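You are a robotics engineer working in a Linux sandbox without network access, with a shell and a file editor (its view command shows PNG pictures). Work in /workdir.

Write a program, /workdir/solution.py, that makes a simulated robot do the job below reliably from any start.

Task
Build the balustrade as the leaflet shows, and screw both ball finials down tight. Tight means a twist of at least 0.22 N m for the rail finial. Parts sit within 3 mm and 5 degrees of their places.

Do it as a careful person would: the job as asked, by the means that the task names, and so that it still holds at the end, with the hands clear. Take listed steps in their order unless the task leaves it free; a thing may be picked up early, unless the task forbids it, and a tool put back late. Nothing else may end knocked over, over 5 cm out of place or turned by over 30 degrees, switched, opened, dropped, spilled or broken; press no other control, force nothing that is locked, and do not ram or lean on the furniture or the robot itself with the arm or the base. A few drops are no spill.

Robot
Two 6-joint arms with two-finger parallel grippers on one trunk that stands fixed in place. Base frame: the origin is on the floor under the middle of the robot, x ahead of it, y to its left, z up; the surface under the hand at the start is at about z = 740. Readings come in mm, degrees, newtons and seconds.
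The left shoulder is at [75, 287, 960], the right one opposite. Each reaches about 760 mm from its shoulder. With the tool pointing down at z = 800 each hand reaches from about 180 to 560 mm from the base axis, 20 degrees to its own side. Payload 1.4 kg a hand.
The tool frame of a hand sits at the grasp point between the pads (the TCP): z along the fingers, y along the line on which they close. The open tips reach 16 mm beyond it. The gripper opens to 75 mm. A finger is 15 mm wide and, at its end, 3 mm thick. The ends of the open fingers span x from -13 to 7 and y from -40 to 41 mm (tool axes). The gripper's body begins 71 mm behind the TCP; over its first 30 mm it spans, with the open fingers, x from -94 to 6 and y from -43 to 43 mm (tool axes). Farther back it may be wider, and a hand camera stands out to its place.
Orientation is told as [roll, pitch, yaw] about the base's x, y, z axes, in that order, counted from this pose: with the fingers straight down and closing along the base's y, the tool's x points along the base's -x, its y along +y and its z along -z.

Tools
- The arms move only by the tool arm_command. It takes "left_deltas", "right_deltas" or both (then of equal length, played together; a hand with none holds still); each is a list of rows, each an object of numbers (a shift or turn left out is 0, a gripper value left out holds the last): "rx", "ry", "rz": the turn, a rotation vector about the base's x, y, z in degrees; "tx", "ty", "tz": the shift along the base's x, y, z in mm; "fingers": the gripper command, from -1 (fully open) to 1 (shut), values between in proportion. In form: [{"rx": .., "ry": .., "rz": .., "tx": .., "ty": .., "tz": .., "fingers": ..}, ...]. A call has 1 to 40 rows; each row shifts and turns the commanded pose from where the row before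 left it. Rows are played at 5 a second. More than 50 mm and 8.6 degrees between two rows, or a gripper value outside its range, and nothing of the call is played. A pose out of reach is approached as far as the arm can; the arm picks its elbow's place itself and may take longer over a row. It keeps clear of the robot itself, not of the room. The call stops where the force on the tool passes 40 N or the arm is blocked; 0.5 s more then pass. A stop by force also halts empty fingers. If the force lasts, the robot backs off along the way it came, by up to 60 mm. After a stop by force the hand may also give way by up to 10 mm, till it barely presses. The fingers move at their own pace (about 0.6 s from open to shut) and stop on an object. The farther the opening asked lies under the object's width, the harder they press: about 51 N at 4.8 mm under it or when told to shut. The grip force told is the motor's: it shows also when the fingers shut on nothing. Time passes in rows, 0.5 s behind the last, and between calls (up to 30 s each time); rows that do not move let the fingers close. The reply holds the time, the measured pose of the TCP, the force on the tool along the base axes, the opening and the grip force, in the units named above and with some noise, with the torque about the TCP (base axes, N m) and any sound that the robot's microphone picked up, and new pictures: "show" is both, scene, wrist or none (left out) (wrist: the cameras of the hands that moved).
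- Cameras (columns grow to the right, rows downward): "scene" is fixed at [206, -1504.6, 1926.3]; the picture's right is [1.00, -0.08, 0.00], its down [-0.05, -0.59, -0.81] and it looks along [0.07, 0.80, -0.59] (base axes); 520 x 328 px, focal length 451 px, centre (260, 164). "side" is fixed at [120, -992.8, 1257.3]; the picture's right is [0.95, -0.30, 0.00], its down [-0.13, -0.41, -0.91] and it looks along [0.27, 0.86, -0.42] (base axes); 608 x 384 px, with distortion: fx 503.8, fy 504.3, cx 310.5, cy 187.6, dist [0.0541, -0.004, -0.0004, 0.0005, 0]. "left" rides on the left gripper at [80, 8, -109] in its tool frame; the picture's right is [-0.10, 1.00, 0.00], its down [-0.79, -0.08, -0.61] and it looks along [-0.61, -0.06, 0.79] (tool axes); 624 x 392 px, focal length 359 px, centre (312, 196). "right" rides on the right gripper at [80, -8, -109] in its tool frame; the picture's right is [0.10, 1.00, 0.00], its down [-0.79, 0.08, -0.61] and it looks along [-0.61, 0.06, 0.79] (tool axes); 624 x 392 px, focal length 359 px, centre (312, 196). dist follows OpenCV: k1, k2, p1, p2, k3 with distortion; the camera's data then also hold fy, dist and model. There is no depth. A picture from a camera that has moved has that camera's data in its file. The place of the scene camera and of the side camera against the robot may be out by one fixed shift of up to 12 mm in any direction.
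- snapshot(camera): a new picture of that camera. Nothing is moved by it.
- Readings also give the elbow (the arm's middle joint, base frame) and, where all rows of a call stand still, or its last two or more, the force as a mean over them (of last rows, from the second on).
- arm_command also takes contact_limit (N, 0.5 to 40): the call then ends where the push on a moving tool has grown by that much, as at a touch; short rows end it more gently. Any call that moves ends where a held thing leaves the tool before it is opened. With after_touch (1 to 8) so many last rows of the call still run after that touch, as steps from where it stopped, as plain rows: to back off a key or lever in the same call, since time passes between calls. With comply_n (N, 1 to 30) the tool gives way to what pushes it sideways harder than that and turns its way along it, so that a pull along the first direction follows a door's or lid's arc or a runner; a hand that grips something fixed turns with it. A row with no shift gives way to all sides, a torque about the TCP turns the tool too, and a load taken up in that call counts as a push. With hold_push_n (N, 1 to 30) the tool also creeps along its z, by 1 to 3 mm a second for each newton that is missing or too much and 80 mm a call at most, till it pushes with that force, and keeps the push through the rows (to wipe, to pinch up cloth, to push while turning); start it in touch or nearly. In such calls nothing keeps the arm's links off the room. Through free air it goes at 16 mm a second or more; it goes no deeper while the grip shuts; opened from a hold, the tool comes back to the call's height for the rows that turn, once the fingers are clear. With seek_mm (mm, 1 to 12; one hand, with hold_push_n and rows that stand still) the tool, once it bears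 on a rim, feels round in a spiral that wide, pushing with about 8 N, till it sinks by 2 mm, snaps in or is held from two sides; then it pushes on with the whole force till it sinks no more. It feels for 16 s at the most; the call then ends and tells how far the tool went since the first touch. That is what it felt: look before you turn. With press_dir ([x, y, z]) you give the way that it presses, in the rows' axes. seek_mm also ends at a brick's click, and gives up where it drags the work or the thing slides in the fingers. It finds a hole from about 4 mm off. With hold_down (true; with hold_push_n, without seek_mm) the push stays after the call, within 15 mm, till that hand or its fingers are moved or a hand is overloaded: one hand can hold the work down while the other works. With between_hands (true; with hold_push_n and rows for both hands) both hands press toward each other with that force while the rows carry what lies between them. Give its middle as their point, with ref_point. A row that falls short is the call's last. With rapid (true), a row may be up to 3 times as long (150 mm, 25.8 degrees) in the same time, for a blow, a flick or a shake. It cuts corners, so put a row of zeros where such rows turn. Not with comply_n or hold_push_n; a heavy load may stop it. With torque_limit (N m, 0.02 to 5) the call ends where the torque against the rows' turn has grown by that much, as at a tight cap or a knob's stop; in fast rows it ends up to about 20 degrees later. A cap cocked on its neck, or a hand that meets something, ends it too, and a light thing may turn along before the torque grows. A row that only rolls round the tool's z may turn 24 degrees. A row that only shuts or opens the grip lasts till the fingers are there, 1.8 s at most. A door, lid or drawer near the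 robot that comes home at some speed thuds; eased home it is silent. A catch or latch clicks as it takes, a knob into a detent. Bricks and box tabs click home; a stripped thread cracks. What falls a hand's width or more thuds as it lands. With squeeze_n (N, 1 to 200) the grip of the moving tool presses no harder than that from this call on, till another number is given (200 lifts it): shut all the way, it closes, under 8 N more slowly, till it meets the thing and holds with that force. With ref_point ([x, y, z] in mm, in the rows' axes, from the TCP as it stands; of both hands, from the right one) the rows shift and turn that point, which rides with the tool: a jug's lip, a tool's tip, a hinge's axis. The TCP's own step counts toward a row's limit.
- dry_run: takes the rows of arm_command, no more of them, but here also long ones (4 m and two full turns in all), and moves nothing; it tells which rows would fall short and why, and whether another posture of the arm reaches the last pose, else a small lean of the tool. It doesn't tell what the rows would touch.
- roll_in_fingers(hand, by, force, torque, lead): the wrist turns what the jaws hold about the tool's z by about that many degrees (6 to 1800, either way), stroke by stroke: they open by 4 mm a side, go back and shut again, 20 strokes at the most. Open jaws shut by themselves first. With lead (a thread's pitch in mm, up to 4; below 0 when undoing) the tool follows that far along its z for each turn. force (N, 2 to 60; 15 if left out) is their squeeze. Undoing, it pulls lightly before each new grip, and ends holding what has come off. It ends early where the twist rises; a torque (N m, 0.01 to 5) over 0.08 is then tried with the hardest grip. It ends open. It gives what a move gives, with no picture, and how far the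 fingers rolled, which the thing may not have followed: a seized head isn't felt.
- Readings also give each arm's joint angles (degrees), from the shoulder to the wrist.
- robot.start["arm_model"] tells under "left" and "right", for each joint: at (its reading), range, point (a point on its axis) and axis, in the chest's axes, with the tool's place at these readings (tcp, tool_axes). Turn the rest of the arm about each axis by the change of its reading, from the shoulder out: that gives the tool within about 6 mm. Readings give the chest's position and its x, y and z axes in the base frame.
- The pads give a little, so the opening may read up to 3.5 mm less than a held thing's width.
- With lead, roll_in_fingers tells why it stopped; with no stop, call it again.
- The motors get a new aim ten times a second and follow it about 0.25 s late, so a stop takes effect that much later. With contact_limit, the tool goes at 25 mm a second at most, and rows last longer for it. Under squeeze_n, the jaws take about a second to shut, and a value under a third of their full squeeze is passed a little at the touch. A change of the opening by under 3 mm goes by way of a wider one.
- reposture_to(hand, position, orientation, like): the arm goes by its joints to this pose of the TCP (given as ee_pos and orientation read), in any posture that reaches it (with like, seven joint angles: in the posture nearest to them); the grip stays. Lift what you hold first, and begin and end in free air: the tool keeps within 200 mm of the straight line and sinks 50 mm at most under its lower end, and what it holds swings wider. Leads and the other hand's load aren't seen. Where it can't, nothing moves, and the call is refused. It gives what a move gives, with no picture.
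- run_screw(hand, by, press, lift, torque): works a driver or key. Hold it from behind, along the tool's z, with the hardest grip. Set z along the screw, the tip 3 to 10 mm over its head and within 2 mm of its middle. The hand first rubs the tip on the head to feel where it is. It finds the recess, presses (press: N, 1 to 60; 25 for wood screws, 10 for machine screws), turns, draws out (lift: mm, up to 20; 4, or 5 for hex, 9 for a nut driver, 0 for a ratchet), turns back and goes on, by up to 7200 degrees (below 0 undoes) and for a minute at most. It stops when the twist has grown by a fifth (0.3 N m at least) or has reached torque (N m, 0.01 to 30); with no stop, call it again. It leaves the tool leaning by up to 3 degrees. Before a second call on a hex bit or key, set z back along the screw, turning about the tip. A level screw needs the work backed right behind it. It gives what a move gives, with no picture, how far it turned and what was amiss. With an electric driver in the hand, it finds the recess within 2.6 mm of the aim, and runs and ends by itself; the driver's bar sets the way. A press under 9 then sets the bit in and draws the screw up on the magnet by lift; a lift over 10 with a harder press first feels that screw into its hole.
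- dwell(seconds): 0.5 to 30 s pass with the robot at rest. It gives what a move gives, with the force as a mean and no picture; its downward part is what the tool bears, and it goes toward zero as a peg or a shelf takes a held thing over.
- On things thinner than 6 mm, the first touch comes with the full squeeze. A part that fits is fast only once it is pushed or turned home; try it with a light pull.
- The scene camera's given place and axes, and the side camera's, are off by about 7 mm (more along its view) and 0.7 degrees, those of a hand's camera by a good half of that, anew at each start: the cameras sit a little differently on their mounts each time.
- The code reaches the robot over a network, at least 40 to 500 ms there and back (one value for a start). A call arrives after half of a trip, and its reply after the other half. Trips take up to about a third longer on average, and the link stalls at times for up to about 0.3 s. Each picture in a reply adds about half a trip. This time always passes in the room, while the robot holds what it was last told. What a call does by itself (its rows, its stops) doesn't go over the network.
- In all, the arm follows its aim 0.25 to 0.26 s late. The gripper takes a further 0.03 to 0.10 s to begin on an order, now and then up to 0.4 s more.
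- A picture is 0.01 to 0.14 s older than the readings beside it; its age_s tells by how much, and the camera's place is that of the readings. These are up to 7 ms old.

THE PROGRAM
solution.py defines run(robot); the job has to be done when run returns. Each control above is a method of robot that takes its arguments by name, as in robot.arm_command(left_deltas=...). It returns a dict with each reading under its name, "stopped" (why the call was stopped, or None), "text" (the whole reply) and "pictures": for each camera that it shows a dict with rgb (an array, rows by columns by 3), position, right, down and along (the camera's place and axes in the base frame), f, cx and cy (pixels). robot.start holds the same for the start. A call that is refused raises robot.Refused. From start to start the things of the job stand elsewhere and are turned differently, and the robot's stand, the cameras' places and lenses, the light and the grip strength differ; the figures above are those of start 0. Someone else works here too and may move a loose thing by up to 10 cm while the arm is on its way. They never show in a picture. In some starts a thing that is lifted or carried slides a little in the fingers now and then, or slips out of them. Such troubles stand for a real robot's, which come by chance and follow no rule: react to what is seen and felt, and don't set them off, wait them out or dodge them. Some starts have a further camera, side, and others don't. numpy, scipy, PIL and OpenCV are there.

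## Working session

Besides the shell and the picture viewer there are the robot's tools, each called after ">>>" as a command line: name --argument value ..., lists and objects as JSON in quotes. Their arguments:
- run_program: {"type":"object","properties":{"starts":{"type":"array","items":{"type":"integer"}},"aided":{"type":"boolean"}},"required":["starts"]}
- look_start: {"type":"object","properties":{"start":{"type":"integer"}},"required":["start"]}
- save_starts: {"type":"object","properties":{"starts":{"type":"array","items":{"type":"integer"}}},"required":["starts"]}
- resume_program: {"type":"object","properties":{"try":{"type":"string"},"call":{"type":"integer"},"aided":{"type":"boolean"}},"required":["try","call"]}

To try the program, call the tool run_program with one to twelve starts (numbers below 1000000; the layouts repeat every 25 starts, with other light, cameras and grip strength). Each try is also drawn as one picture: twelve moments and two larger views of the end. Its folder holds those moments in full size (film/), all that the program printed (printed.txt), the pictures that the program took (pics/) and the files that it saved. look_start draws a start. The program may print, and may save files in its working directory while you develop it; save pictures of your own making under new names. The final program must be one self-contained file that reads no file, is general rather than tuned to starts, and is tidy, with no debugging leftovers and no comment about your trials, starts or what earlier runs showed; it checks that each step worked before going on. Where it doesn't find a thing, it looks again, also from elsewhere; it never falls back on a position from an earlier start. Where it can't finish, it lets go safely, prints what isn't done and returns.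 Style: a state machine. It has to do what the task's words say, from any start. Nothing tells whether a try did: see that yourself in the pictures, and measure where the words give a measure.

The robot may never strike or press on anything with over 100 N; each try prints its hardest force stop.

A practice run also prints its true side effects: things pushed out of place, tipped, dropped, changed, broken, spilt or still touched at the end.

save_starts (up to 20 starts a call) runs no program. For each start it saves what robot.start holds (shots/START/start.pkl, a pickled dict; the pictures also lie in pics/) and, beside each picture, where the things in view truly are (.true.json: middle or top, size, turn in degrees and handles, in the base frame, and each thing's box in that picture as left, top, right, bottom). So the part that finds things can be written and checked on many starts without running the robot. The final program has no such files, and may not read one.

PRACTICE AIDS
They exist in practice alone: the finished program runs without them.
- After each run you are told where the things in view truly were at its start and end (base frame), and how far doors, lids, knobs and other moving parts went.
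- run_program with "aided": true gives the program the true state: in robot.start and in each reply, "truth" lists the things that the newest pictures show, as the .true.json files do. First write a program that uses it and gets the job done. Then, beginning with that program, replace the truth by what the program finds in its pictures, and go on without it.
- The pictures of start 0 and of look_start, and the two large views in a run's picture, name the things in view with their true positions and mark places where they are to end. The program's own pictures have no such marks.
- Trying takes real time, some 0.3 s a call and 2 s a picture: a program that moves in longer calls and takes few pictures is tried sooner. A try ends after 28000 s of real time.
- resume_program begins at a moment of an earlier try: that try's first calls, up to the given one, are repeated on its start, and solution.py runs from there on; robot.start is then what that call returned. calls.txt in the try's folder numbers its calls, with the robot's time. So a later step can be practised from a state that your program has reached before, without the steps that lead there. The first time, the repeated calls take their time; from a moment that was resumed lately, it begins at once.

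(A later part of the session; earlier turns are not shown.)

```bash
cd /workdir; cat src/70_planner.py src/72_towing.py
```

```text
# ---------------------------------------------------------------- choosing grips and stances

PAD_SPOTS = ((-2, 1, 0.0), (0.5, 6.5, 0.3), (3, 11, 0.8))   # where on the pads a part may be held (x, z), and the cost
LIFT = 45.0                                                 # the hand comes and goes straight down and up by this much
RELAY_COST = 3.0


@dataclass
class Grips:
    """Ways to hold a kind of part: its middle and its axes in tool axes, and what each way costs."""
    centres: np.ndarray
    axes: np.ndarray
    costs: np.ndarray

    @staticmethod
    def all_for(kind):
        shape = SHAPES[kind]
        leans = np.arange(-85, 86, 5) if shape.reversible or kind == "rail" else np.arange(-175, 181, 5)
        ways = [(tool_axes(0, lean).T, hold, pad) for lean in leans for hold in shape.holds
                for pad in PAD_SPOTS[:3 if shape.height < 40 or abs(lean) > 30 else 1]]
        return Grips(np.array([[x, 0, z] - hold * axes[:, 2] for axes, hold, (x, z, _) in ways]),
                     np.array([axes for axes, _, _ in ways]), np.array([pad[2] for _, _, pad in ways]))

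    @staticmethod
    def only(held):
        return Grips(held.centre[None], held.axes[None], np.zeros(1))


def hand_pose(part, held):
    """Where the tool is when the part that it holds in this way is at this pose."""
    axes = part.axes @ held.axes.T
    return part.centre - axes @ held.centre, axes


def way_out(part, places, axes, rise=LIFT):
    """The shift that takes open fingers up and off a part, square to the line on which they close."""
    solid, closing = part.solid(), axes[..., 1]
    top = part.centre[2] + np.abs(solid.axes[2]) @ solid.half
    return unit(UP - closing[..., 2:] * closing) * np.maximum(rise, top + 28 - places[..., 2:])


@dataclass
class Stances:
    """For each arm and grip, the best way to hold a part at one pose."""
    part: Part
    costs: np.ndarray
    turns: np.ndarray       # of the part about its bore, or end over end
    drops: np.ndarray       # how far over the pose the hand has to let go


@dataclass
class Move:
    """Which arm takes a part and how, and where it sets it down unless it goes to its seat."""
    arm: Arm
    part: Part
    grip: Part
    rise: float
    rest: Part = None


class Planner:
    def __init__(self, scene):
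        self.scene, self.arms = scene, scene.arms

    @staticmethod
    def strain(arm, places, axes, gap, floors, things, margin=0):
        """How awkward each pose of the tool is; infinite where it cannot be taken."""
        joints, costs = arm.build.solve(places, axes), np.full(len(places), np.inf)
        room, least = joint_room(joints), 0.3 if arm.held else 2     # a grip that has been taken has to do
        ok = np.flatnonzero(room > 2 + least)
        balls = arm.build.balls(joints[ok], gap)
        balls[:, 2 * len(FINGER_BALLS):, 3] += 3
        clear = np.min([clearance(balls, floors, 14) + 1.8, clearance(balls, things, 15 + margin) - margin,
                        arm.room_from_robot(joints[ok], balls, gap)], 0)
        stretch = np.maximum(-35 - joints[ok, 2], 0) / 15 + np.maximum(-60 - arm.build.side * joints[ok, 0], 0) / 4
        shunned = sum(3 * np.exp(-np.sum(((joints[ok] - posture) / 12) ** 2, 1)) for posture in arm.shunned)
        costs[ok] = np.where(clear > 1 + least, 5 / np.maximum(clear - 1, least) + 4 / (room[ok] - 2) + stretch + shunned, np.inf)
        return costs

    def stances(self, part, grips, things, rise=LIFT, drops=(0,), wanted=True, step=12, sweep=1, tips=(0,)):
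        """Tries the hand all round the part, tipped by each of `tips`; it must be able to turn back by `sweep` steps."""
        turns = (about(2, np.arange(0, 360, 180 if part.kind == "rail" else step))[:, None] @ about(1, tips)).reshape(-1, 3, 3)
        if part.shape.reversible:
            turns = np.concatenate([turns, turns @ about(0, 180)])
        axes = (part.axes @ turns)[:, None] @ inverse(grips.axes)
        upright = np.minimum(np.abs(np.r_[turns[:, :, 2] @ part.axes[2], part.axes[2, 2]]), 1)
        depths = part.shape.height / 2 * upright + part.shape.radius * np.sqrt(1 - upright ** 2)
        raised = np.maximum(depths[:-1] - depths[-1], 0)
        places, floors = part.centre + raised[:, None, None] * UP - apply(axes, grips.centres), self.scene.floors()
        outside, gap = places + way_out(part, places, axes, rise), part.opening
        costs, heights = np.full((2, 2) + axes.shape[:2], np.inf)
        for arm, cost, height, live in zip(self.arms, costs, heights, np.broadcast_to(wanted, (2, len(grips.costs)))):
            live = live & (axes[..., 2, 2] < -0.25) & (norm(part.centre[:2] - arm.build.root[:2]) < 740)
            above = np.full(live.shape, np.inf)
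            above[live] = self.strain(arm, outside[live], axes[live], gap, floors, things, 5)
            for drop in drops:
                live = np.isfinite(above) & np.isinf(cost)
                below = self.strain(arm, places[live] + drop * UP, axes[live], gap, floors, things)
                cost[live], height[live] = np.maximum(above[live], below) + drop / 40, drop
        costs = np.max([np.roll(costs, shift, 1) for shift in range(sweep)], 0) + 3 * norm(turns[:, None, :2, 2])
        heights += raised[:, None]
        best = costs.argmin(1)
        return Stances(part, costs.min(1), turns[best], np.take_along_axis(heights, best[:, None], 1)[:, 0])

    def rise_from(self, part):
        """How far a part has to go up to be free."""
        if not self.scene.on_axis(part.centre):
            return LIFT
        seat = min(self.scene.open_seats(part.kind), key=lambda seat: norm(self.scene.base.point(seat.x, seat.z) - part.centre))
        return max(LIFT, TABLE_Z + seat.hover - part.centre[2])

    def picking(self, part, grips):
        own = part.solid().shrunk((Part.play - part.play) / 2)
        return self.stances(part, grips, self.scene.things(part.marks) + [own], self.rise_from(part))

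    def fitting(self, seat, grips, wanted=True):
        part = self.scene.base.seated(seat)
        drops = [drop for drop in (0, 6, 15, 30, 45, 60, 75) if drop == 0 or seat.z + drop < seat.entry - 14]
        if seat.kind in ("rod", "rail", "finial"):
            drops = drops[:1]
        occupant = self.scene.occupant(seat)
        things = self.scene.things(occupant.marks if occupant else ()) + [part.solid()]
        return self.stances(part, grips, things, seat.hover - seat.z, drops, wanted, sweep=7 if seat.kind == "finial" else 1)

    def rests(self, kind, lying, without=()):
        """Poses, spread over the bare bench, in which a part could be set down."""
        things, shape = self.scene.things(without), SHAPES[kind]
        spots = self.scene.floor.bare_spots()
        spots = spots[(reach_to(spots).min(1) < 560) & (reach_to(spots).min(1) > 230)]
        around = np.c_[spots + 30 * UP, np.full(len(spots), 25)][:, None]
        room = clearance(around, things + self.scene.base.footing() + ROBOT_BODY, 90)
        ranks, chosen = room - 0.25 * np.maximum(reach_to(spots).max(1) - 480, 0), []
        ranks[room < 20] = -np.inf
        while len(chosen) < (5 if lying else 14) and np.isfinite(ranks).any():
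            chosen.append(spots[ranks.argmax()])
            ranks[norm(spots - chosen[-1]) < (130 if lying else 75)] = -np.inf
        if not lying:
            return [Part(kind, spot + shape.height / 2 * UP, np.eye(3)) for spot in chosen]
        tip, height = shape.lying
        parts = [Part(kind, spot + height * UP, about(2, yaw) @ about(1, tip)) for spot in chosen
                 for yaw in np.arange(0, 180 if shape.reversible or kind == "rail" else 360, 45)]
        return [part for part in parts if clearance(part.balls(), things) > 12
                and clearance(part.balls() + [0, 0, 4, 0], self.scene.floors()) > 0]

    def resting(self, rests, grips, without=(), tipped=False, **options):
        """The stances at each of these rests; a part that is set down `tipped` falls into place by itself."""
        things, stances = self.scene.things(without), []
        for rest in rests:
            leeway = tipped * (min(rest.shape.leeway, 15) if rest.tilt > 50 else rest.shape.leeway)
            stances.append(self.stances(rest, grips, things + [rest.solid()], step=20,
                                        tips=np.unique(leeway * np.linspace(-1, 1, 3 + 2 * (leeway > 20))), **options))
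        return stances

    @staticmethod
    def cheapest(start, ends, grips):
        """The least cost from a start to one of the ends, given with their onward costs: cost, end, arm and grip."""
        if not ends:
            return np.inf, None, 0, 0
        totals = np.array([start.costs + end.costs + grips.costs + onward for end, onward in ends])
        end, arm, grip = np.unravel_index(totals.argmin(), totals.shape)
        return totals.min(), ends[end][0], arm, grip

    def move(self, start, grips, arm, grip, rest):
        return Move(self.arms[arm], start.part.turned(start.turns[arm, grip]),
                    Part(start.part.kind, grips.centres[grip], grips.axes[grip]), self.rise_from(start.part), rest)

    def route(self, part, seat):
        """The next move on a part's best way to its seat, by way of rests where one grip cannot do it."""
        grips, long = Grips.all_for(part.kind), part.kind in LONG_KINDS
        start = self.picking(part, grips)
        ready = long or part.tilt < 1
        if ready:
            cost, _, *how = self.cheapest(start, [(self.fitting(seat, grips, np.isfinite(start.costs)), 0)], grips)
            if cost < 6:
                return self.move(start, grips, *how, None)
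        if np.isfinite(start.costs).any():
            finish, relays = self.fitting(seat, grips), []
            for lying in sorted({long, True}):
                rests = self.rests(part.kind, lying, part.marks)
                takes = self.resting(rests, grips, part.marks)
                puts = takes if ready else self.resting(rests, grips, part.marks, tipped=True)
                for _ in range(2):
                    onward = relays + [(finish, 0)] * (long or not lying)
                    relays = relays + [(put, self.cheapest(take, onward, grips)[0] + RELAY_COST) for take, put in zip(takes, puts)]
                    cost, end, *how = self.cheapest(start, relays + [(finish, 0)] * int(ready), grips)
                    if np.isfinite(cost):
                        return self.move(start, grips, *how, None if end is finish else end.part)
        return self.freeing(part)

    def freeing(self, part):
        """A move for a part that the hand cannot get at: a neighbour is taken away, or it is gripped tightly or askew."""
        grips, ranked = Grips.all_for(part.kind), []
        for other in (other for kind in SHAPES for other in self.scene.loose(kind) if other.marks != part.marks):
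            distance = clearance(other.balls(), [part.solid()], 200)
            if distance < 110:
                freed = self.stances(part, grips, self.scene.things(part.marks + other.marks) + [part.solid()])
                ranked.append((min(freed.costs.min(), 20) + distance / 50 + 2 * (other.kind in LONG_KINDS), other))
        for moved in [part, replace(part, play=7.0)] + [
                part.turned(about(2, azimuth) @ about(0, slant)) for slant in (10, -10, 15, -15, 20, -20, 25, -25)
                for azimuth in range(0, 180, 180 if part.kind == "rail" else 45)]:
            ranked.append((6 + self.picking(moved, grips).costs.min() + abs(moved.tilt - part.tilt) / 8 - moved.play / 8, moved))
        for cost, moved in sorted(ranked, key=lambda entry: entry[0]):
            with suppress(Trouble):
                if np.isfinite(cost) and moved.marks == part.marks:
                    return self.removal(moved, ROBOT_BODY, 60)
                if np.isfinite(cost):
                    return self.removal(moved, [part.solid()], 115)
        raise Trouble(f"there is no way to take the {part.kind} to its seat")

    def removal(self, part, avoided, distance=150):
        grips = Grips.all_for(part.kind)
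        start = self.picking(part, grips)
        ends = [(rest, 2.0 * lying) for lying in {part.kind in LONG_KINDS, part.kind in LONG_KINDS or bool(part.tilt > 50)}
                for rest in self.resting(self.rests(part.kind, lying, part.marks), grips, part.marks,
                                         wanted=np.isfinite(start.costs), drops=(0, 3, 6))
                if clearance(rest.part.balls(), avoided, 200) > distance]
        cost, end, *how = self.cheapest(start, ends, grips)
        if np.isinf(cost):
            raise Trouble(f"the {part.kind} cannot be moved aside")
        return self.move(start, grips, *how, end.part)

    def with_held(self, arm):
        """The grip that an arm has, as the only one to be tried."""
        return Grips.only(arm.held), np.array([[each is arm] for each in self.arms])

    def way_in(self, arm, seat):
        """How to turn the held part for its seat, and how far over the seat to let go; None if it cannot be done."""
        stances, index = self.fitting(seat, *self.with_held(arm)), (self.arms.index(arm), 0)
        return (stances.turns[index], stances.drops[index]) if np.isfinite(stances.costs[index]) else None

    def way_down(self, move):
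        """The pose for setting the held part down, and how far over it to let go: as planned, elsewhere, or where it was."""
        arm, kind = move.arm, move.part.kind
        (grips, wanted), index = self.with_held(arm), (self.arms.index(arm), 0)
        for rests in ([move.rest] if move.rest else [], self.rests(kind, kind in LONG_KINDS), self.rests(kind, True), [move.part]):
            best = min(self.resting(rests, grips, tipped=True, wanted=wanted, drops=(0, 3, 6, 12)),
                       key=lambda stances: stances.costs[index], default=None)
            if best and np.isfinite(best.costs[index]):
                return best.part.turned(best.turns[index]), best.drops[index]
        raise Trouble(f"there is no place to set the {kind} down")

    def part_for(self, seat):
        """The part that lies best for a seat, with the other seats of its kind in mind."""
        base, seats, parts = self.scene.base, self.scene.open_seats(seat.kind), self.scene.loose(seat.kind)
        far = [np.maximum(reach_to(points), 420) ** 2 for points in ([part.centre for part in parts],
                                                                     [base.point(each.x, 0) for each in seats])]
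        hanging = [[self.scene.on_axis(part.centre, [each.x]) for each in seats] for part in parts]
        pairs = linear_sum_assignment((far[0][:, None] + far[1]).min(2) * np.logical_not(hanging))
        return next((parts[i] for i, j in zip(*pairs) if seats[j] is seat), parts[0])

    def orbit(self, ball, gap):
        """The arm, lean and longest run of azimuths with which a hand can be turned round a ball."""
        floors, things, best = self.scene.floors(), self.scene.things(), (0, None, 0, ())
        for arm in self.arms:
            azimuths = heading(ball - arm.build.root) + np.arange(105, -106, -7)
            for lean in range(0, 61, 5):
                axes = tool_axes(azimuths, lean)
                costs = np.max([self.strain(arm, ball + rise * UP - axes @ [-2, 0, 3], axes, gap, floors, things)
                                for rise in (0, LIFT + 10)], 0)
                edges = np.flatnonzero(np.diff(np.r_[0, costs < 2.3, 0])).reshape(-1, 2)
                for first, last in edges:
                    merit = last - first - lean / 9 - 3 * costs[first:last].mean()
                    if last - first > 5 and (merit > best[0] or not best[1]):
                        best = merit, arm, lean, azimuths[first:last]
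        if not best[1]:
            raise Trouble("no hand can be turned round the finial")
        return best[1:]


# ---------------------------------------------------------------- bringing the base within reach

POST_REACH = 590.0      # farthest from a shoulder at which a finial is set on and turned with ease
TOW_HEIGHT, TOW_REACH = 112.0, 700.0


def posts_of(poses):
    along = unit_at(poses[..., 2])
    return poses[..., None, :2] + along[..., None, :] * [[-POST_X], [POST_X]]


def towed(poses, ends, pulls):
    """Where bases come to stand when one post is pulled along a line and the other trails behind."""
    ahead = poses[..., 2] + 90 * (1 - ends)
    lag = np.radians((ahead - heading(pulls) + 180) % 360 - 180)
    after = np.degrees(2 * np.arctan(np.tan(lag / 2) * np.exp(-norm(pulls) / (2 * POST_X))) - lag)
    middles = poses[..., :2] + pulls + POST_X * (unit_at(ahead) - unit_at(ahead + after))
    return np.concatenate([middles, (poses[..., 2] + after)[..., None]], -1)


def ground_map(solids, points, margin=0.0):
    """Which points of the table the solids stand on."""
    balls = np.concatenate([points, np.broadcast_to([TABLE_Z + 12, 4], points.shape)], -1)[..., None, :]
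    return np.float32(np.minimum(*(clearance(balls + [0, 0, z, 0], solids, 20) for z in (-4, 16))) < margin - 4)


class Overlap:
    """For any pose of the base: how many cells of the floor it shares with these solids, and with a margin round them."""

    def __init__(self, solids, margin):
        taken, patch = ground_map(solids, Floor.GRID, margin), Floor.CELL * (np.mgrid[-44:45, -44:45].T)
        self.cells = np.array([cv2.convertScaleAbs(cv2.filter2D(taken, -1, ground_map(Base(np.array([0, 0, yaw])).footing(), patch)))
                               for yaw in range(0, 180, 3)])

    def __call__(self, poses):
        x, y, yaw = np.moveaxis(np.round((poses - [*Floor.GRID[0, 0], 0]) / [Floor.CELL, Floor.CELL, 3]).astype(int), -1, 0)
        return self.cells[yaw % 60, y, np.minimum(x, self.cells.shape[2] - 1)].astype(float)


class Towing:
    """Plans how to slide the base over the table, by its posts, to where all of it can be worked on."""

    def __init__(self, scene):
        self.scene, self.arms = scene, scene.arms

    def awkwardness(self, poses, spare=0.0):
        """By how many mm, roughly, bases at these poses are out of comfortable reach."""
        beyond = np.maximum(reach_to(posts_of(poses)).min(-1) - POST_REACH + spare, 0).sum(-1)
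        near, railed = np.flatnonzero(beyond < 50), np.zeros(len(poses))
        axes = tool_axes(poses[near, 2, None, None] + [[0], [180]], [10, 25, 40])
        middles = np.c_[poses[near, :2], np.full(len(near), TABLE_Z + STUD_TOP + 28)][:, None, None]
        for shift in (0, spare):
            joints = np.array([arm.build.solve(middles + shift * EX, axes) for arm in self.arms])
            railed[near] += ((joint_room(joints) > 6 + shift / 4) & (joints[..., 2] > -50)).any((0, 2, 3))
        return beyond + 10 * (railed < 2) + (railed < 1) * (50 + np.maximum(reach_to(poses).min(-1) - 480, 0) / 2)

    def openings(self, parts):
        """First pulls (post -1 or 1, and shift) of the best series of pulls, found by a wide beam search."""
        scene = self.scene
        fixed = sum(scene.furniture.values(), []) + [part.solid() for kind in ("rod", "rail") for part in scene.loose(kind)]
        touching, near, movable = Overlap(fixed, 2), Overlap(fixed, 14), Overlap([part.solid() for part in parts], 12)
        ends, angles, lengths = (grid.ravel() for grid in np.meshgrid([-1, 1], np.arange(0, 360, 15), [30, 55, 90, 130, 180]))
        pulls = lengths[:, None] * unit_at(angles)
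        poses, spent, firsts, outcomes = scene.base.pose[None], np.zeros(1), None, np.full(len(pulls), np.inf)
        staying = self.awkwardness(poses, 15)[0] / 4
        for _ in range(7):
            old, way = (grid.ravel() for grid in np.mgrid[:len(poses), :len(pulls)])
            post = posts_of(poses)[old, (ends[way] + 1) // 2]
            reaches = np.array([reach_to(post), reach_to(post + pulls[way])])
            keep = ((reaches.max(0) < TOW_REACH) & (reaches.min(0) > 340)).any(1)
            old, way, stretch = old[keep], way[keep], np.maximum(reaches.max(0).min(1)[keep] - 640, 0)
            path = towed(poses[old, None], ends[way, None], pulls[way, None] * np.linspace(0.25, 1, 4)[:, None])
            spent = (spent[old] + 1 + lengths[way] / 200 + stretch / 60 + near(path).mean(1) / 15 + touching(path).mean(1) / 2
                     + (movable(path).max(1) > movable(poses)[old] * (firsts is not None)))
            order = np.flatnonzero((spent < min(outcomes.min(), staying)) & (touching(path).max(1) <= touching(poses)[old]))
            order = order[np.argsort(spent[order])]
            order = order[np.unique(np.round(path[order, -1] / [12, 16, 5]) @ [1, 1e3, 1e6], return_index=True)[1]]
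            if not len(order):
                break
            poses, spent, firsts = path[order, -1], spent[order], (way if firsts is None else firsts[old])[order]
            left = self.awkwardness(poses, 15)
            np.minimum.at(outcomes, firsts, spent + left / 4)
            order = np.argsort(spent + left / 100)[:900]
            poses, spent, firsts = poses[order], spent[order], firsts[order]
        return [(ends[way], pulls[way]) for way in np.argsort(outcomes)[:20] if outcomes[way] < staying]

    def next_pull(self):
        """The hold and the pull to go on with, and the parts that are in their way; no pull if none would help."""
        parts = [part for kind in ROUND_KINDS for part in self.scene.loose(kind)]
        for end, pull in self.openings(parts):
            path = towed(self.scene.base.pose, end, pull * np.linspace(0.1, 1, 10)[:, None])
            swept = [solid for pose in path for solid in Base(pose).footing()]
            with suppress(NoWay):
                return (*self.hold_for(end, pull), end, pull), [part for part in parts if clearance(part.balls(), swept) < 10]
        return None, []

    def hold_for(self, end, pull):
        """The arm and the tool's axes with which a post can be held all along a pull."""
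        scene, best = self.scene, (np.inf, None, None)
        shares, floors, things = np.linspace(0, 1.1, 5), scene.floors(), scene.things()
        start, loose = scene.base.point(end * POST_X, TOW_HEIGHT), things[len(scene.fixtures()):] + scene.furniture["leaflet"]
        for arm in self.arms:
            azimuths, leans = np.meshgrid(heading(start + np.r_[pull, 0] / 2 - arm.build.root) + np.arange(-60, 61, 10), [50, 55, 60, 65, 70])
            axes = tool_axes(azimuths.ravel(), leans.ravel())
            stops = [(start + 110 * UP, things)] + [
                (start + share * np.r_[pull, 0], loose + Base(towed(scene.base.pose, end, share * pull)).posts()) for share in shares]
            costs = np.max([Planner.strain(arm, np.tile(place, (len(axes), 1)), axes, 50, floors, solids) for place, solids in stops], 0)
            best = min(best, (costs.min(), arm, axes[costs.argmin()]), key=lambda entry: entry[0])
        if not best[1]:
            raise NoWay("no hand can hold the base's post")
        return best[1:]
```

```bash
cd /workdir; cat src/78_hands.py; cat train.py; cat mk.sh; ls lab | sed 's/_start.*//' | sort | uniq -c
```

```text
# ---------------------------------------------------------------- handling parts

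FULL_SQUEEZE, LIGHT_SQUEEZE, HARDEST_PULL = 200, 15, 20
THREAD_PITCH, THREAD_LENGTH = 1.25, 7.0
TIGHT_ENOUGH = 0.32     # N m over the arm's own friction


def width_fits(kind, gap):
    return 0.7 * 2 * SHAPES[kind].radius - 3 < gap < 2 * SHAPES[kind].radius + 5


class Hands:
    """The skills; each raises Trouble where what it sees or feels is not as it should be."""

    def __init__(self, scene, planner, lookout):
        self.scene, self.planner, self.lookout = scene, planner, lookout

    def come_over(self, arm, place, axes, **options):
        self.lookout.engage(arm).travel(arm.build.solve(place, axes), self.scene.solids(), rest=1, **options)

    def pick(self, move):
        arm, scene, kind = move.arm, self.scene, move.part.kind
        place, axes = hand_pose(move.part, move.grip)
        out = way_out(move.part, place, axes, move.rise)
        self.come_over(arm, place + out, axes, gap=move.part.opening, squeeze_n=FULL_SQUEEZE)
        view = self.lookout.look(arm)
        part = scene.refreshed(move.part)
        if not scene.fresh(part.marks) and view.bare_at(part.centre):
            raise Trouble(f"the {kind} is gone")
        if norm(part.centre - move.part.centre) > 6:
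            raise Trouble(f"the {kind} has been moved")
        place, axes = hand_pose(part, move.grip)
        arm.slide(place + 20 * unit(out))
        if norm(arm.settle(place, axes, 20 * unit(out), 1.2)) > 5:
            raise Trouble(f"the fingers do not get round the {kind}")
        if not width_fits(kind, arm.grip(SHUT)):
            raise Trouble(f"the fingers have not closed on the {kind}")
        scene.take_up(arm, part)
        arm.weight = part.shape.weight
        arm.slide(place + move.rise * unit(out), step=10, rest=1)

    def study_load(self, arm, helped, spots=()):
        """Finds how the part sits in the fingers, with the other hand's camera if need be. True if it was seen."""
        scene, marks = self.scene, arm.held.marks[arm.held.kind == "rod":]
        before = scene.chart.pictures
        for sliding in (1, 8):
            scene.allow_sliding(arm, sliding)
            sight = self.lookout.look(arm).camera()[1][:, 2]
            if helped or not scene.fresh(marks):
                for spot in spots or [scene.chart.place(mark) for mark in marks]:
                    with suppress(NoWay):
                        self.lookout.inspect(spot, 45 if arm.held.kind == "rail" else 28, across=sight)
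            if min(mark.seen for mark in marks) > before:
                break
        self.lookout.engage(arm)
        if not width_fits(arm.held.kind, arm.gap):
            raise Trouble(f"the {arm.held.kind} has left the fingers")
        held = arm.held = scene.refreshed(arm.held)
        if held.kind in ROUND_KINDS:
            axis = unit(marks[0].axis() * [1, 0, 1])
            axis *= np.sign(axis @ held.axes[:, 2]) if held.shape.reversible else 1
            if angle_between(axis, held.axes[:, 2]) > 18:
                held.axes = np.c_[np.cross(EY, axis), EY, axis]

    def release(self, arm, lands, height):
        """Lets go without strain in the arm, and rises off the part, at least until it would be at this height if held."""
        place, axes = arm.pose()
        out = way_out(lands, place, axes, height - (place + axes @ arm.held.centre)[2])
        self.scene.let_go(arm, lands)
        arm.relax(fingers=fingers_for(lands.opening), rest=3)
        arm.slide(arm.aimed_pose()[0] + out, step=15)

    def set_down(self, move):
        arm = move.arm
        for _ in range(3):
            rest, drop = self.planner.way_down(move)
            place, planned = hand_pose(rest, arm.held)
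            self.come_over(arm, place + LIFT * UP, planned)
            self.study_load(arm, False)
            place, axes = hand_pose(rest, arm.held)
            if norm(turn_vector(axes @ planned.T)) < 6:
                break
        arm.settle(place + (drop + 8) * UP, axes, 20 * UP, 2.0, tries=2)
        arm.slide(place + (drop or -1.5) * UP, step=3, rest=1)
        self.release(arm, rest, rest.centre[2] + LIFT)

    def fit(self, arm, seat, turned, drop, helped):
        """Puts the held part in its seat, letting go `drop` over it. False if the way in has to be planned anew."""
        scene = self.scene

        def pose(height):
            return hand_pose(scene.on_line(seat, height).turned(turned), arm.held)

        planned, before, seat.tried = pose(seat.hover), scene.chart.pictures, True
        self.come_over(arm, *planned)
        scene.loosen_base(0.5)
        ends = (-POST_X, POST_X) if seat.kind == "rail" else (seat.x,)
        self.study_load(arm, helped or seat.kind in LONG_KINDS, [scene.base.point(x, seat.top + 20) for x in ends])
        if max(mark.seen for mark in scene.base_marks()) <= before:
            self.look_at_base(25)
            self.lookout.engage(arm)
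        place, axes = pose(seat.hover)
        if norm(place - planned[0]) > 6 or norm(turn_vector(axes @ planned[1].T)) > 4:
            return False
        arm.settle(*pose(seat.entry + 4), 15 * UP, 0.8, tries=5)
        if seat.kind == "finial":
            self.start_thread(arm, *pose(seat.entry - 5))
        elif not self.lower(arm, pose, seat.entry - 10, seat.z + (drop or -1.5)):
            arm.relax()
            arm.slide(*pose(seat.hover), step=10)
            scene.loosen_base(1.5)
            raise Trouble(f"the {seat.kind} does not go in")
        self.release(arm, scene.on_line(seat, seat.z + THREAD_LENGTH * (seat.kind == "finial")), TABLE_Z + seat.hover)
        scene.loosen_base(1.0)
        return True

    def look_at_base(self, doubt):
        """Finds the base again, wherever near its old place it now stands."""
        scene, chart = self.scene, self.scene.chart
        scene.loosen_base(doubt)
        try:
            for _ in range(6):
                self.lookout.inspect(scene.base.point(0, 110), 45, (300, 360), scene.base.axes[:, 0])
                if scene.base_shown() > 1:
                    return
                chart.seeking_base = True
            raise Trouble("the base is not to be seen")
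        finally:
            chart.seeking_base = False
            chart.drop(*chart.of(*BASE_KINDS))

    def lower(self, arm, pose, first, last):
        """Goes down by stages, working the part loose where it catches. False if it does not even enter."""
        for stage, height in enumerate(np.linspace(first, last, 2 + int((first - last) / 25))):
            place, axes = pose(height)
            arm.slide(place, axes, step=8 if stage else 3.5, push=-0.5 * UP, rest=1)
            for radius in (2, 3.5, 5, None):
                if arm.pose()[0][2] < place[2] + 4:
                    break
                if radius is None:
                    return stage > 0
                self.wiggle(arm, place, axes, radius)
        return True

    @staticmethod
    def wiggle(arm, place, axes, radius):
        angles = np.arange(0, 450, 30)
        swell = np.minimum(1, np.minimum(angles + 30, angles[-1] - angles) / 60)[:, None]
        twists = about(2, 0.3 * radius * swell[:, 0] * np.sin(np.radians(2 * angles)))
        arm.follow(arm.build.solve(place + radius * swell * about(2, angles)[:, :, 0], twists @ axes), push=-0.8 * radius * UP, rest=1)

    @staticmethod
    def start_thread(arm, place, axes):
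        centre, twists = place + axes @ arm.held.centre, about(2, -np.arange(4, 73, 4))
        with suppress(Stopped):
            arm.slide(place, axes, step=3, rest=1)
            arm.follow(arm.build.solve(centre + twists @ (place - centre), twists @ axes), rest=1)

    def tighten(self, seat, finial):
        """Turns a finial down stroke by stroke until it stops. True once it has then stood up to a slow, firm twist."""
        lowest, gap = self.scene.base.point(seat.x, seat.z + finial.shape.holds[0]), finial.opening
        ball = lowest + max(finial.centre[2] - TABLE_Z - seat.z, 0) * UP
        arm, lean, azimuths = self.planner.orbit(lowest, gap)
        axes = tool_axes(azimuths, lean)
        places = -axes @ [-2, 0, 3]
        self.come_over(arm, ball + places[0] + LIFT * UP, axes[0], gap=gap, squeeze_n=FULL_SQUEEZE)
        arm.settle(ball + places[0], axes[0], 20 * UP)
        idle = arm.follow(arm.build.solve(ball + places, axes)[1:], rest=2)[arm.name + "_moment"][2]
        turned, seated, tight = 0.0, False, False
        while not tight and turned < 1.6 * 360 * THREAD_LENGTH / THREAD_PITCH:
            arc = arm.build.solve(ball + places, axes)
            arm.follow(arc[np.abs(arc - arm.goal).max(1).argmin()::-1])
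            if not width_fits("finial", arm.grip(SHUT)):
                raise Trouble("the fingers have not closed on the finial")
            if seated:
                twist = arm.follow(np.linspace(arc[0], arc[2], 8), rest=2)[arm.name + "_moment"][2] - idle
                seated, tight = False, twist > TIGHT_ENOUGH
            else:
                seated = self.resists(arm, arc[1:], idle)
            arm.relax(fingers=fingers_for(gap), rest=3)
            turned += azimuths[0] - azimuths[-1]
            ball[2] = max(lowest[2], ball[2] - THREAD_PITCH * (azimuths[0] - azimuths[-1]) / 360)
        arm.slide(arm.aimed_pose()[0] + LIFT * UP)
        self.scene.marked(self.scene.on_line(seat, seat.z), None, 4.0, 0.5)
        self.scene.chart.drop(*finial.marks)
        return tight

    @staticmethod
    def resists(arm, arc, idle):
        try:
            return arm.follow(arc, rest=2, torque_limit=TIGHT_ENOUGH)[arm.name + "_moment"][2] - idle > TIGHT_ENOUGH
        except Stopped:
            return True

    def tow(self, arm, axes, end, pull):
        """Pulls the base by a post, held so lightly that it can turn in the fingers."""
        scene = self.scene
        start = scene.base.point(end * POST_X, TOW_HEIGHT)
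        self.come_over(arm, start + 110 * UP, axes, gap=50, squeeze_n=LIGHT_SQUEEZE)
        arm.slide(start + 20 * UP)
        arm.settle(start, axes, 20 * UP, 1.5, tries=3)
        if not 17 < arm.grip(SHUT) < 27:
            raise Trouble("the fingers have not closed on the post")
        way = unit(np.r_[pull, 0])
        push = way * (5 + 5 * abs(way @ scene.base.axes[:, 0]))
        try:
            for share in np.r_[np.linspace(0, 1, 2 + int(norm(pull) / 30))[1:], 1, 1, 1, 1]:
                goal = start + share * np.r_[pull, 0]
                arm.slide(goal, step=6, push=push, rest=2)
                miss = (goal - arm.pose()[0])[:2]
                push[:2] += 0.8 * np.linalg.solve(arm.compliance()[:2, :2] + np.eye(2), miss)
                if norm(push) > HARDEST_PULL or (share == 1 and norm(miss) < 5):
                    break
            arm.relax(rest=1)
        finally:
            scene.move_base(towed(scene.base.pose, end, (arm.pose()[0] - start)[:2]))
        arm.open_to(50)
        arm.slide(arm.aimed_pose()[0] + 110 * UP)
        self.look_at_base(8)

    def withdraw(self, arm):
        """Opens an empty hand, and rises until hand and load are clear. A part that sticks on the base is left there."""
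        if not arm.held:
            arm.relax(fingers=fingers_for(arm.gap + 12), rest=3)
        for _ in range(8):
            (place, axes), height = arm.aimed_pose(), arm.pose()[0][2]
            higher = arm.build.solve(place + 25 * UP, axes)
            if arm.room(arm.goal[None], self.scene.solids())[0] > 20 or joint_room(higher) < 0:
                break
            arm.slide(place + 25 * UP, rest=1)
            if arm.held and self.scene.on_axis(place + axes @ arm.held.centre) and arm.pose()[0][2] < height + 8:
                self.scene.let_go(arm)
                return self.withdraw(arm)


"""train.py Finder|Gauge out minutes lr [from] ; env DATA (globs), BOOST (dict), PROCS, QUANT (step as share of a layer's spread)"""
from nn import *
import multiprocessing as mp,collections
N=globals()[sys.argv[1]];out,mins,lr=sys.argv[2],float(sys.argv[3]),float(sys.argv[4]);Q=float(os.environ.get('QUANT',0));SIZE=N.size();split=N.split
D=N.data(sorted(f[:-3] for g in os.environ.get('DATA','lab/*.ix').split() for f in glob.glob(g)));print(len(D.I),'items',SIZE,'weights',flush=True)
sh=np.frombuffer(mp.RawArray('f',4*SIZE),f4).reshape(4,SIZE);V,M,S,EMA=sh;steps=mp.RawValue('i',0);lock=mp.Lock()
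if len(sys.argv)>5: V[:]=np.load(sys.argv[5])
else: N.init(V)
EMA[:]=V;t0=time.time()
def ortho(A):
    T=A.shape[0]<A.shape[1];A=(A.T if T else A)/(np.linalg.norm(A)+1e-12)
    for _ in range(5): B=A.T@A;A=3.4445*A+A@(-4.775*B+2.0315*B@B)
    return A.T if T else A
def quantised(v):
    v=v.copy()
    for k,(w,b) in split(v).items(): s=w.std()*Q*(.15 if k in('stem','out') else .5 if len(w)==1 else 1);w[:]=np.round(w/s)*s
    return v
def work(n):
    os.nice(10);r=np.random.default_rng([n,int(t0)]);W=V.copy();net=N(W);st=collections.defaultdict(lambda:np.zeros(2));last=time.time();U=np.zeros(SIZE,f4);gn=None
    while (t:=(time.time()-t0)/60/mins)<1:
        W[:]=quantised(V) if Q else V;net.refresh();net.g[:]=0;net.batch(D,r,t,st);g=net.g;a=float(np.linalg.norm(g));gn=gn or a
        if not np.isfinite(a): continue
        g/=max(a/1.5,gn);gn=.98*gn+.02*min(a,3*gn)
        with lock:
            steps.value+=1;k=steps.value;M[:]=.9*M+.1*g;S[:]=.99*S+.01*g*g
        rate=lr*min(k/100,(1-t)+.005);U[:]=.9*M+.1*g;A=split(U/(np.sqrt(S/(1-.99**k))+1e-9));P=split(V)
        for key,(w,b) in split(U).items():
            b[:]=.5*A[key][1]
            if key=='out': w[:]=.25*A[key][0]
            else: w[:]=ortho(w.reshape(-1,w.shape[2])).reshape(w.shape)*(.2*max(w.shape[0]*w.shape[1],w.shape[2])**.5)+.04*P[key][0]
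        with lock: V[:]-=rate*U;EMA[:]+=.01*(V-EMA)
        if n==0 and time.time()-last>max(59,mins*4-2):
            last=time.time();print('%.0f min step %d'%(t*mins,k),*('%s %.4f'%(a,b[0]/b[1]) for a,b in st.items()),flush=True);st.clear();np.save(out,V if Q else EMA)
ps=[mp.get_context('fork').Process(target=work,args=(n,)) for n in range(int(os.environ.get('PROCS',2)))]
[p.start() for p in ps];[p.join() for p in ps];np.save(out,V if Q else EMA);print('done',steps.value)
#!/bin/bash
# mk.sh runs... : labels and patches
cd /workdir
for d in "$@"; do python3 lab2.py $d && HARD=1 python3 patch.py lab/$(basename $d).ix; done
      7 009
     84 010
     84 011
     24 014
     48 015
     48 016
     48 017
     48 019
     48 021
      1 a.txt
      1 b.txt
      1 furn0.pkl
      1 furn1.pkl
      1 furn10.pkl
      1 furn11.pkl
      1 furn12.pkl
      1 furn13.pkl
      1 furn14.pkl
      1 furn15.pkl
      1 furn16.pkl
      1 furn17.pkl
      1 furn18.pkl
      1 furn19.pkl
      1 furn2.pkl
      1 furn20.pkl
      1 furn21.pkl
      1 furn22.pkl
      1 furn23.pkl
      1 furn24.pkl
      1 furn3.pkl
      1 furn4.pkl
      1 furn5.pkl
      1 furn6.pkl
      1 furn7.pkl
      1 furn8.pkl
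      1 furn9.pkl
```

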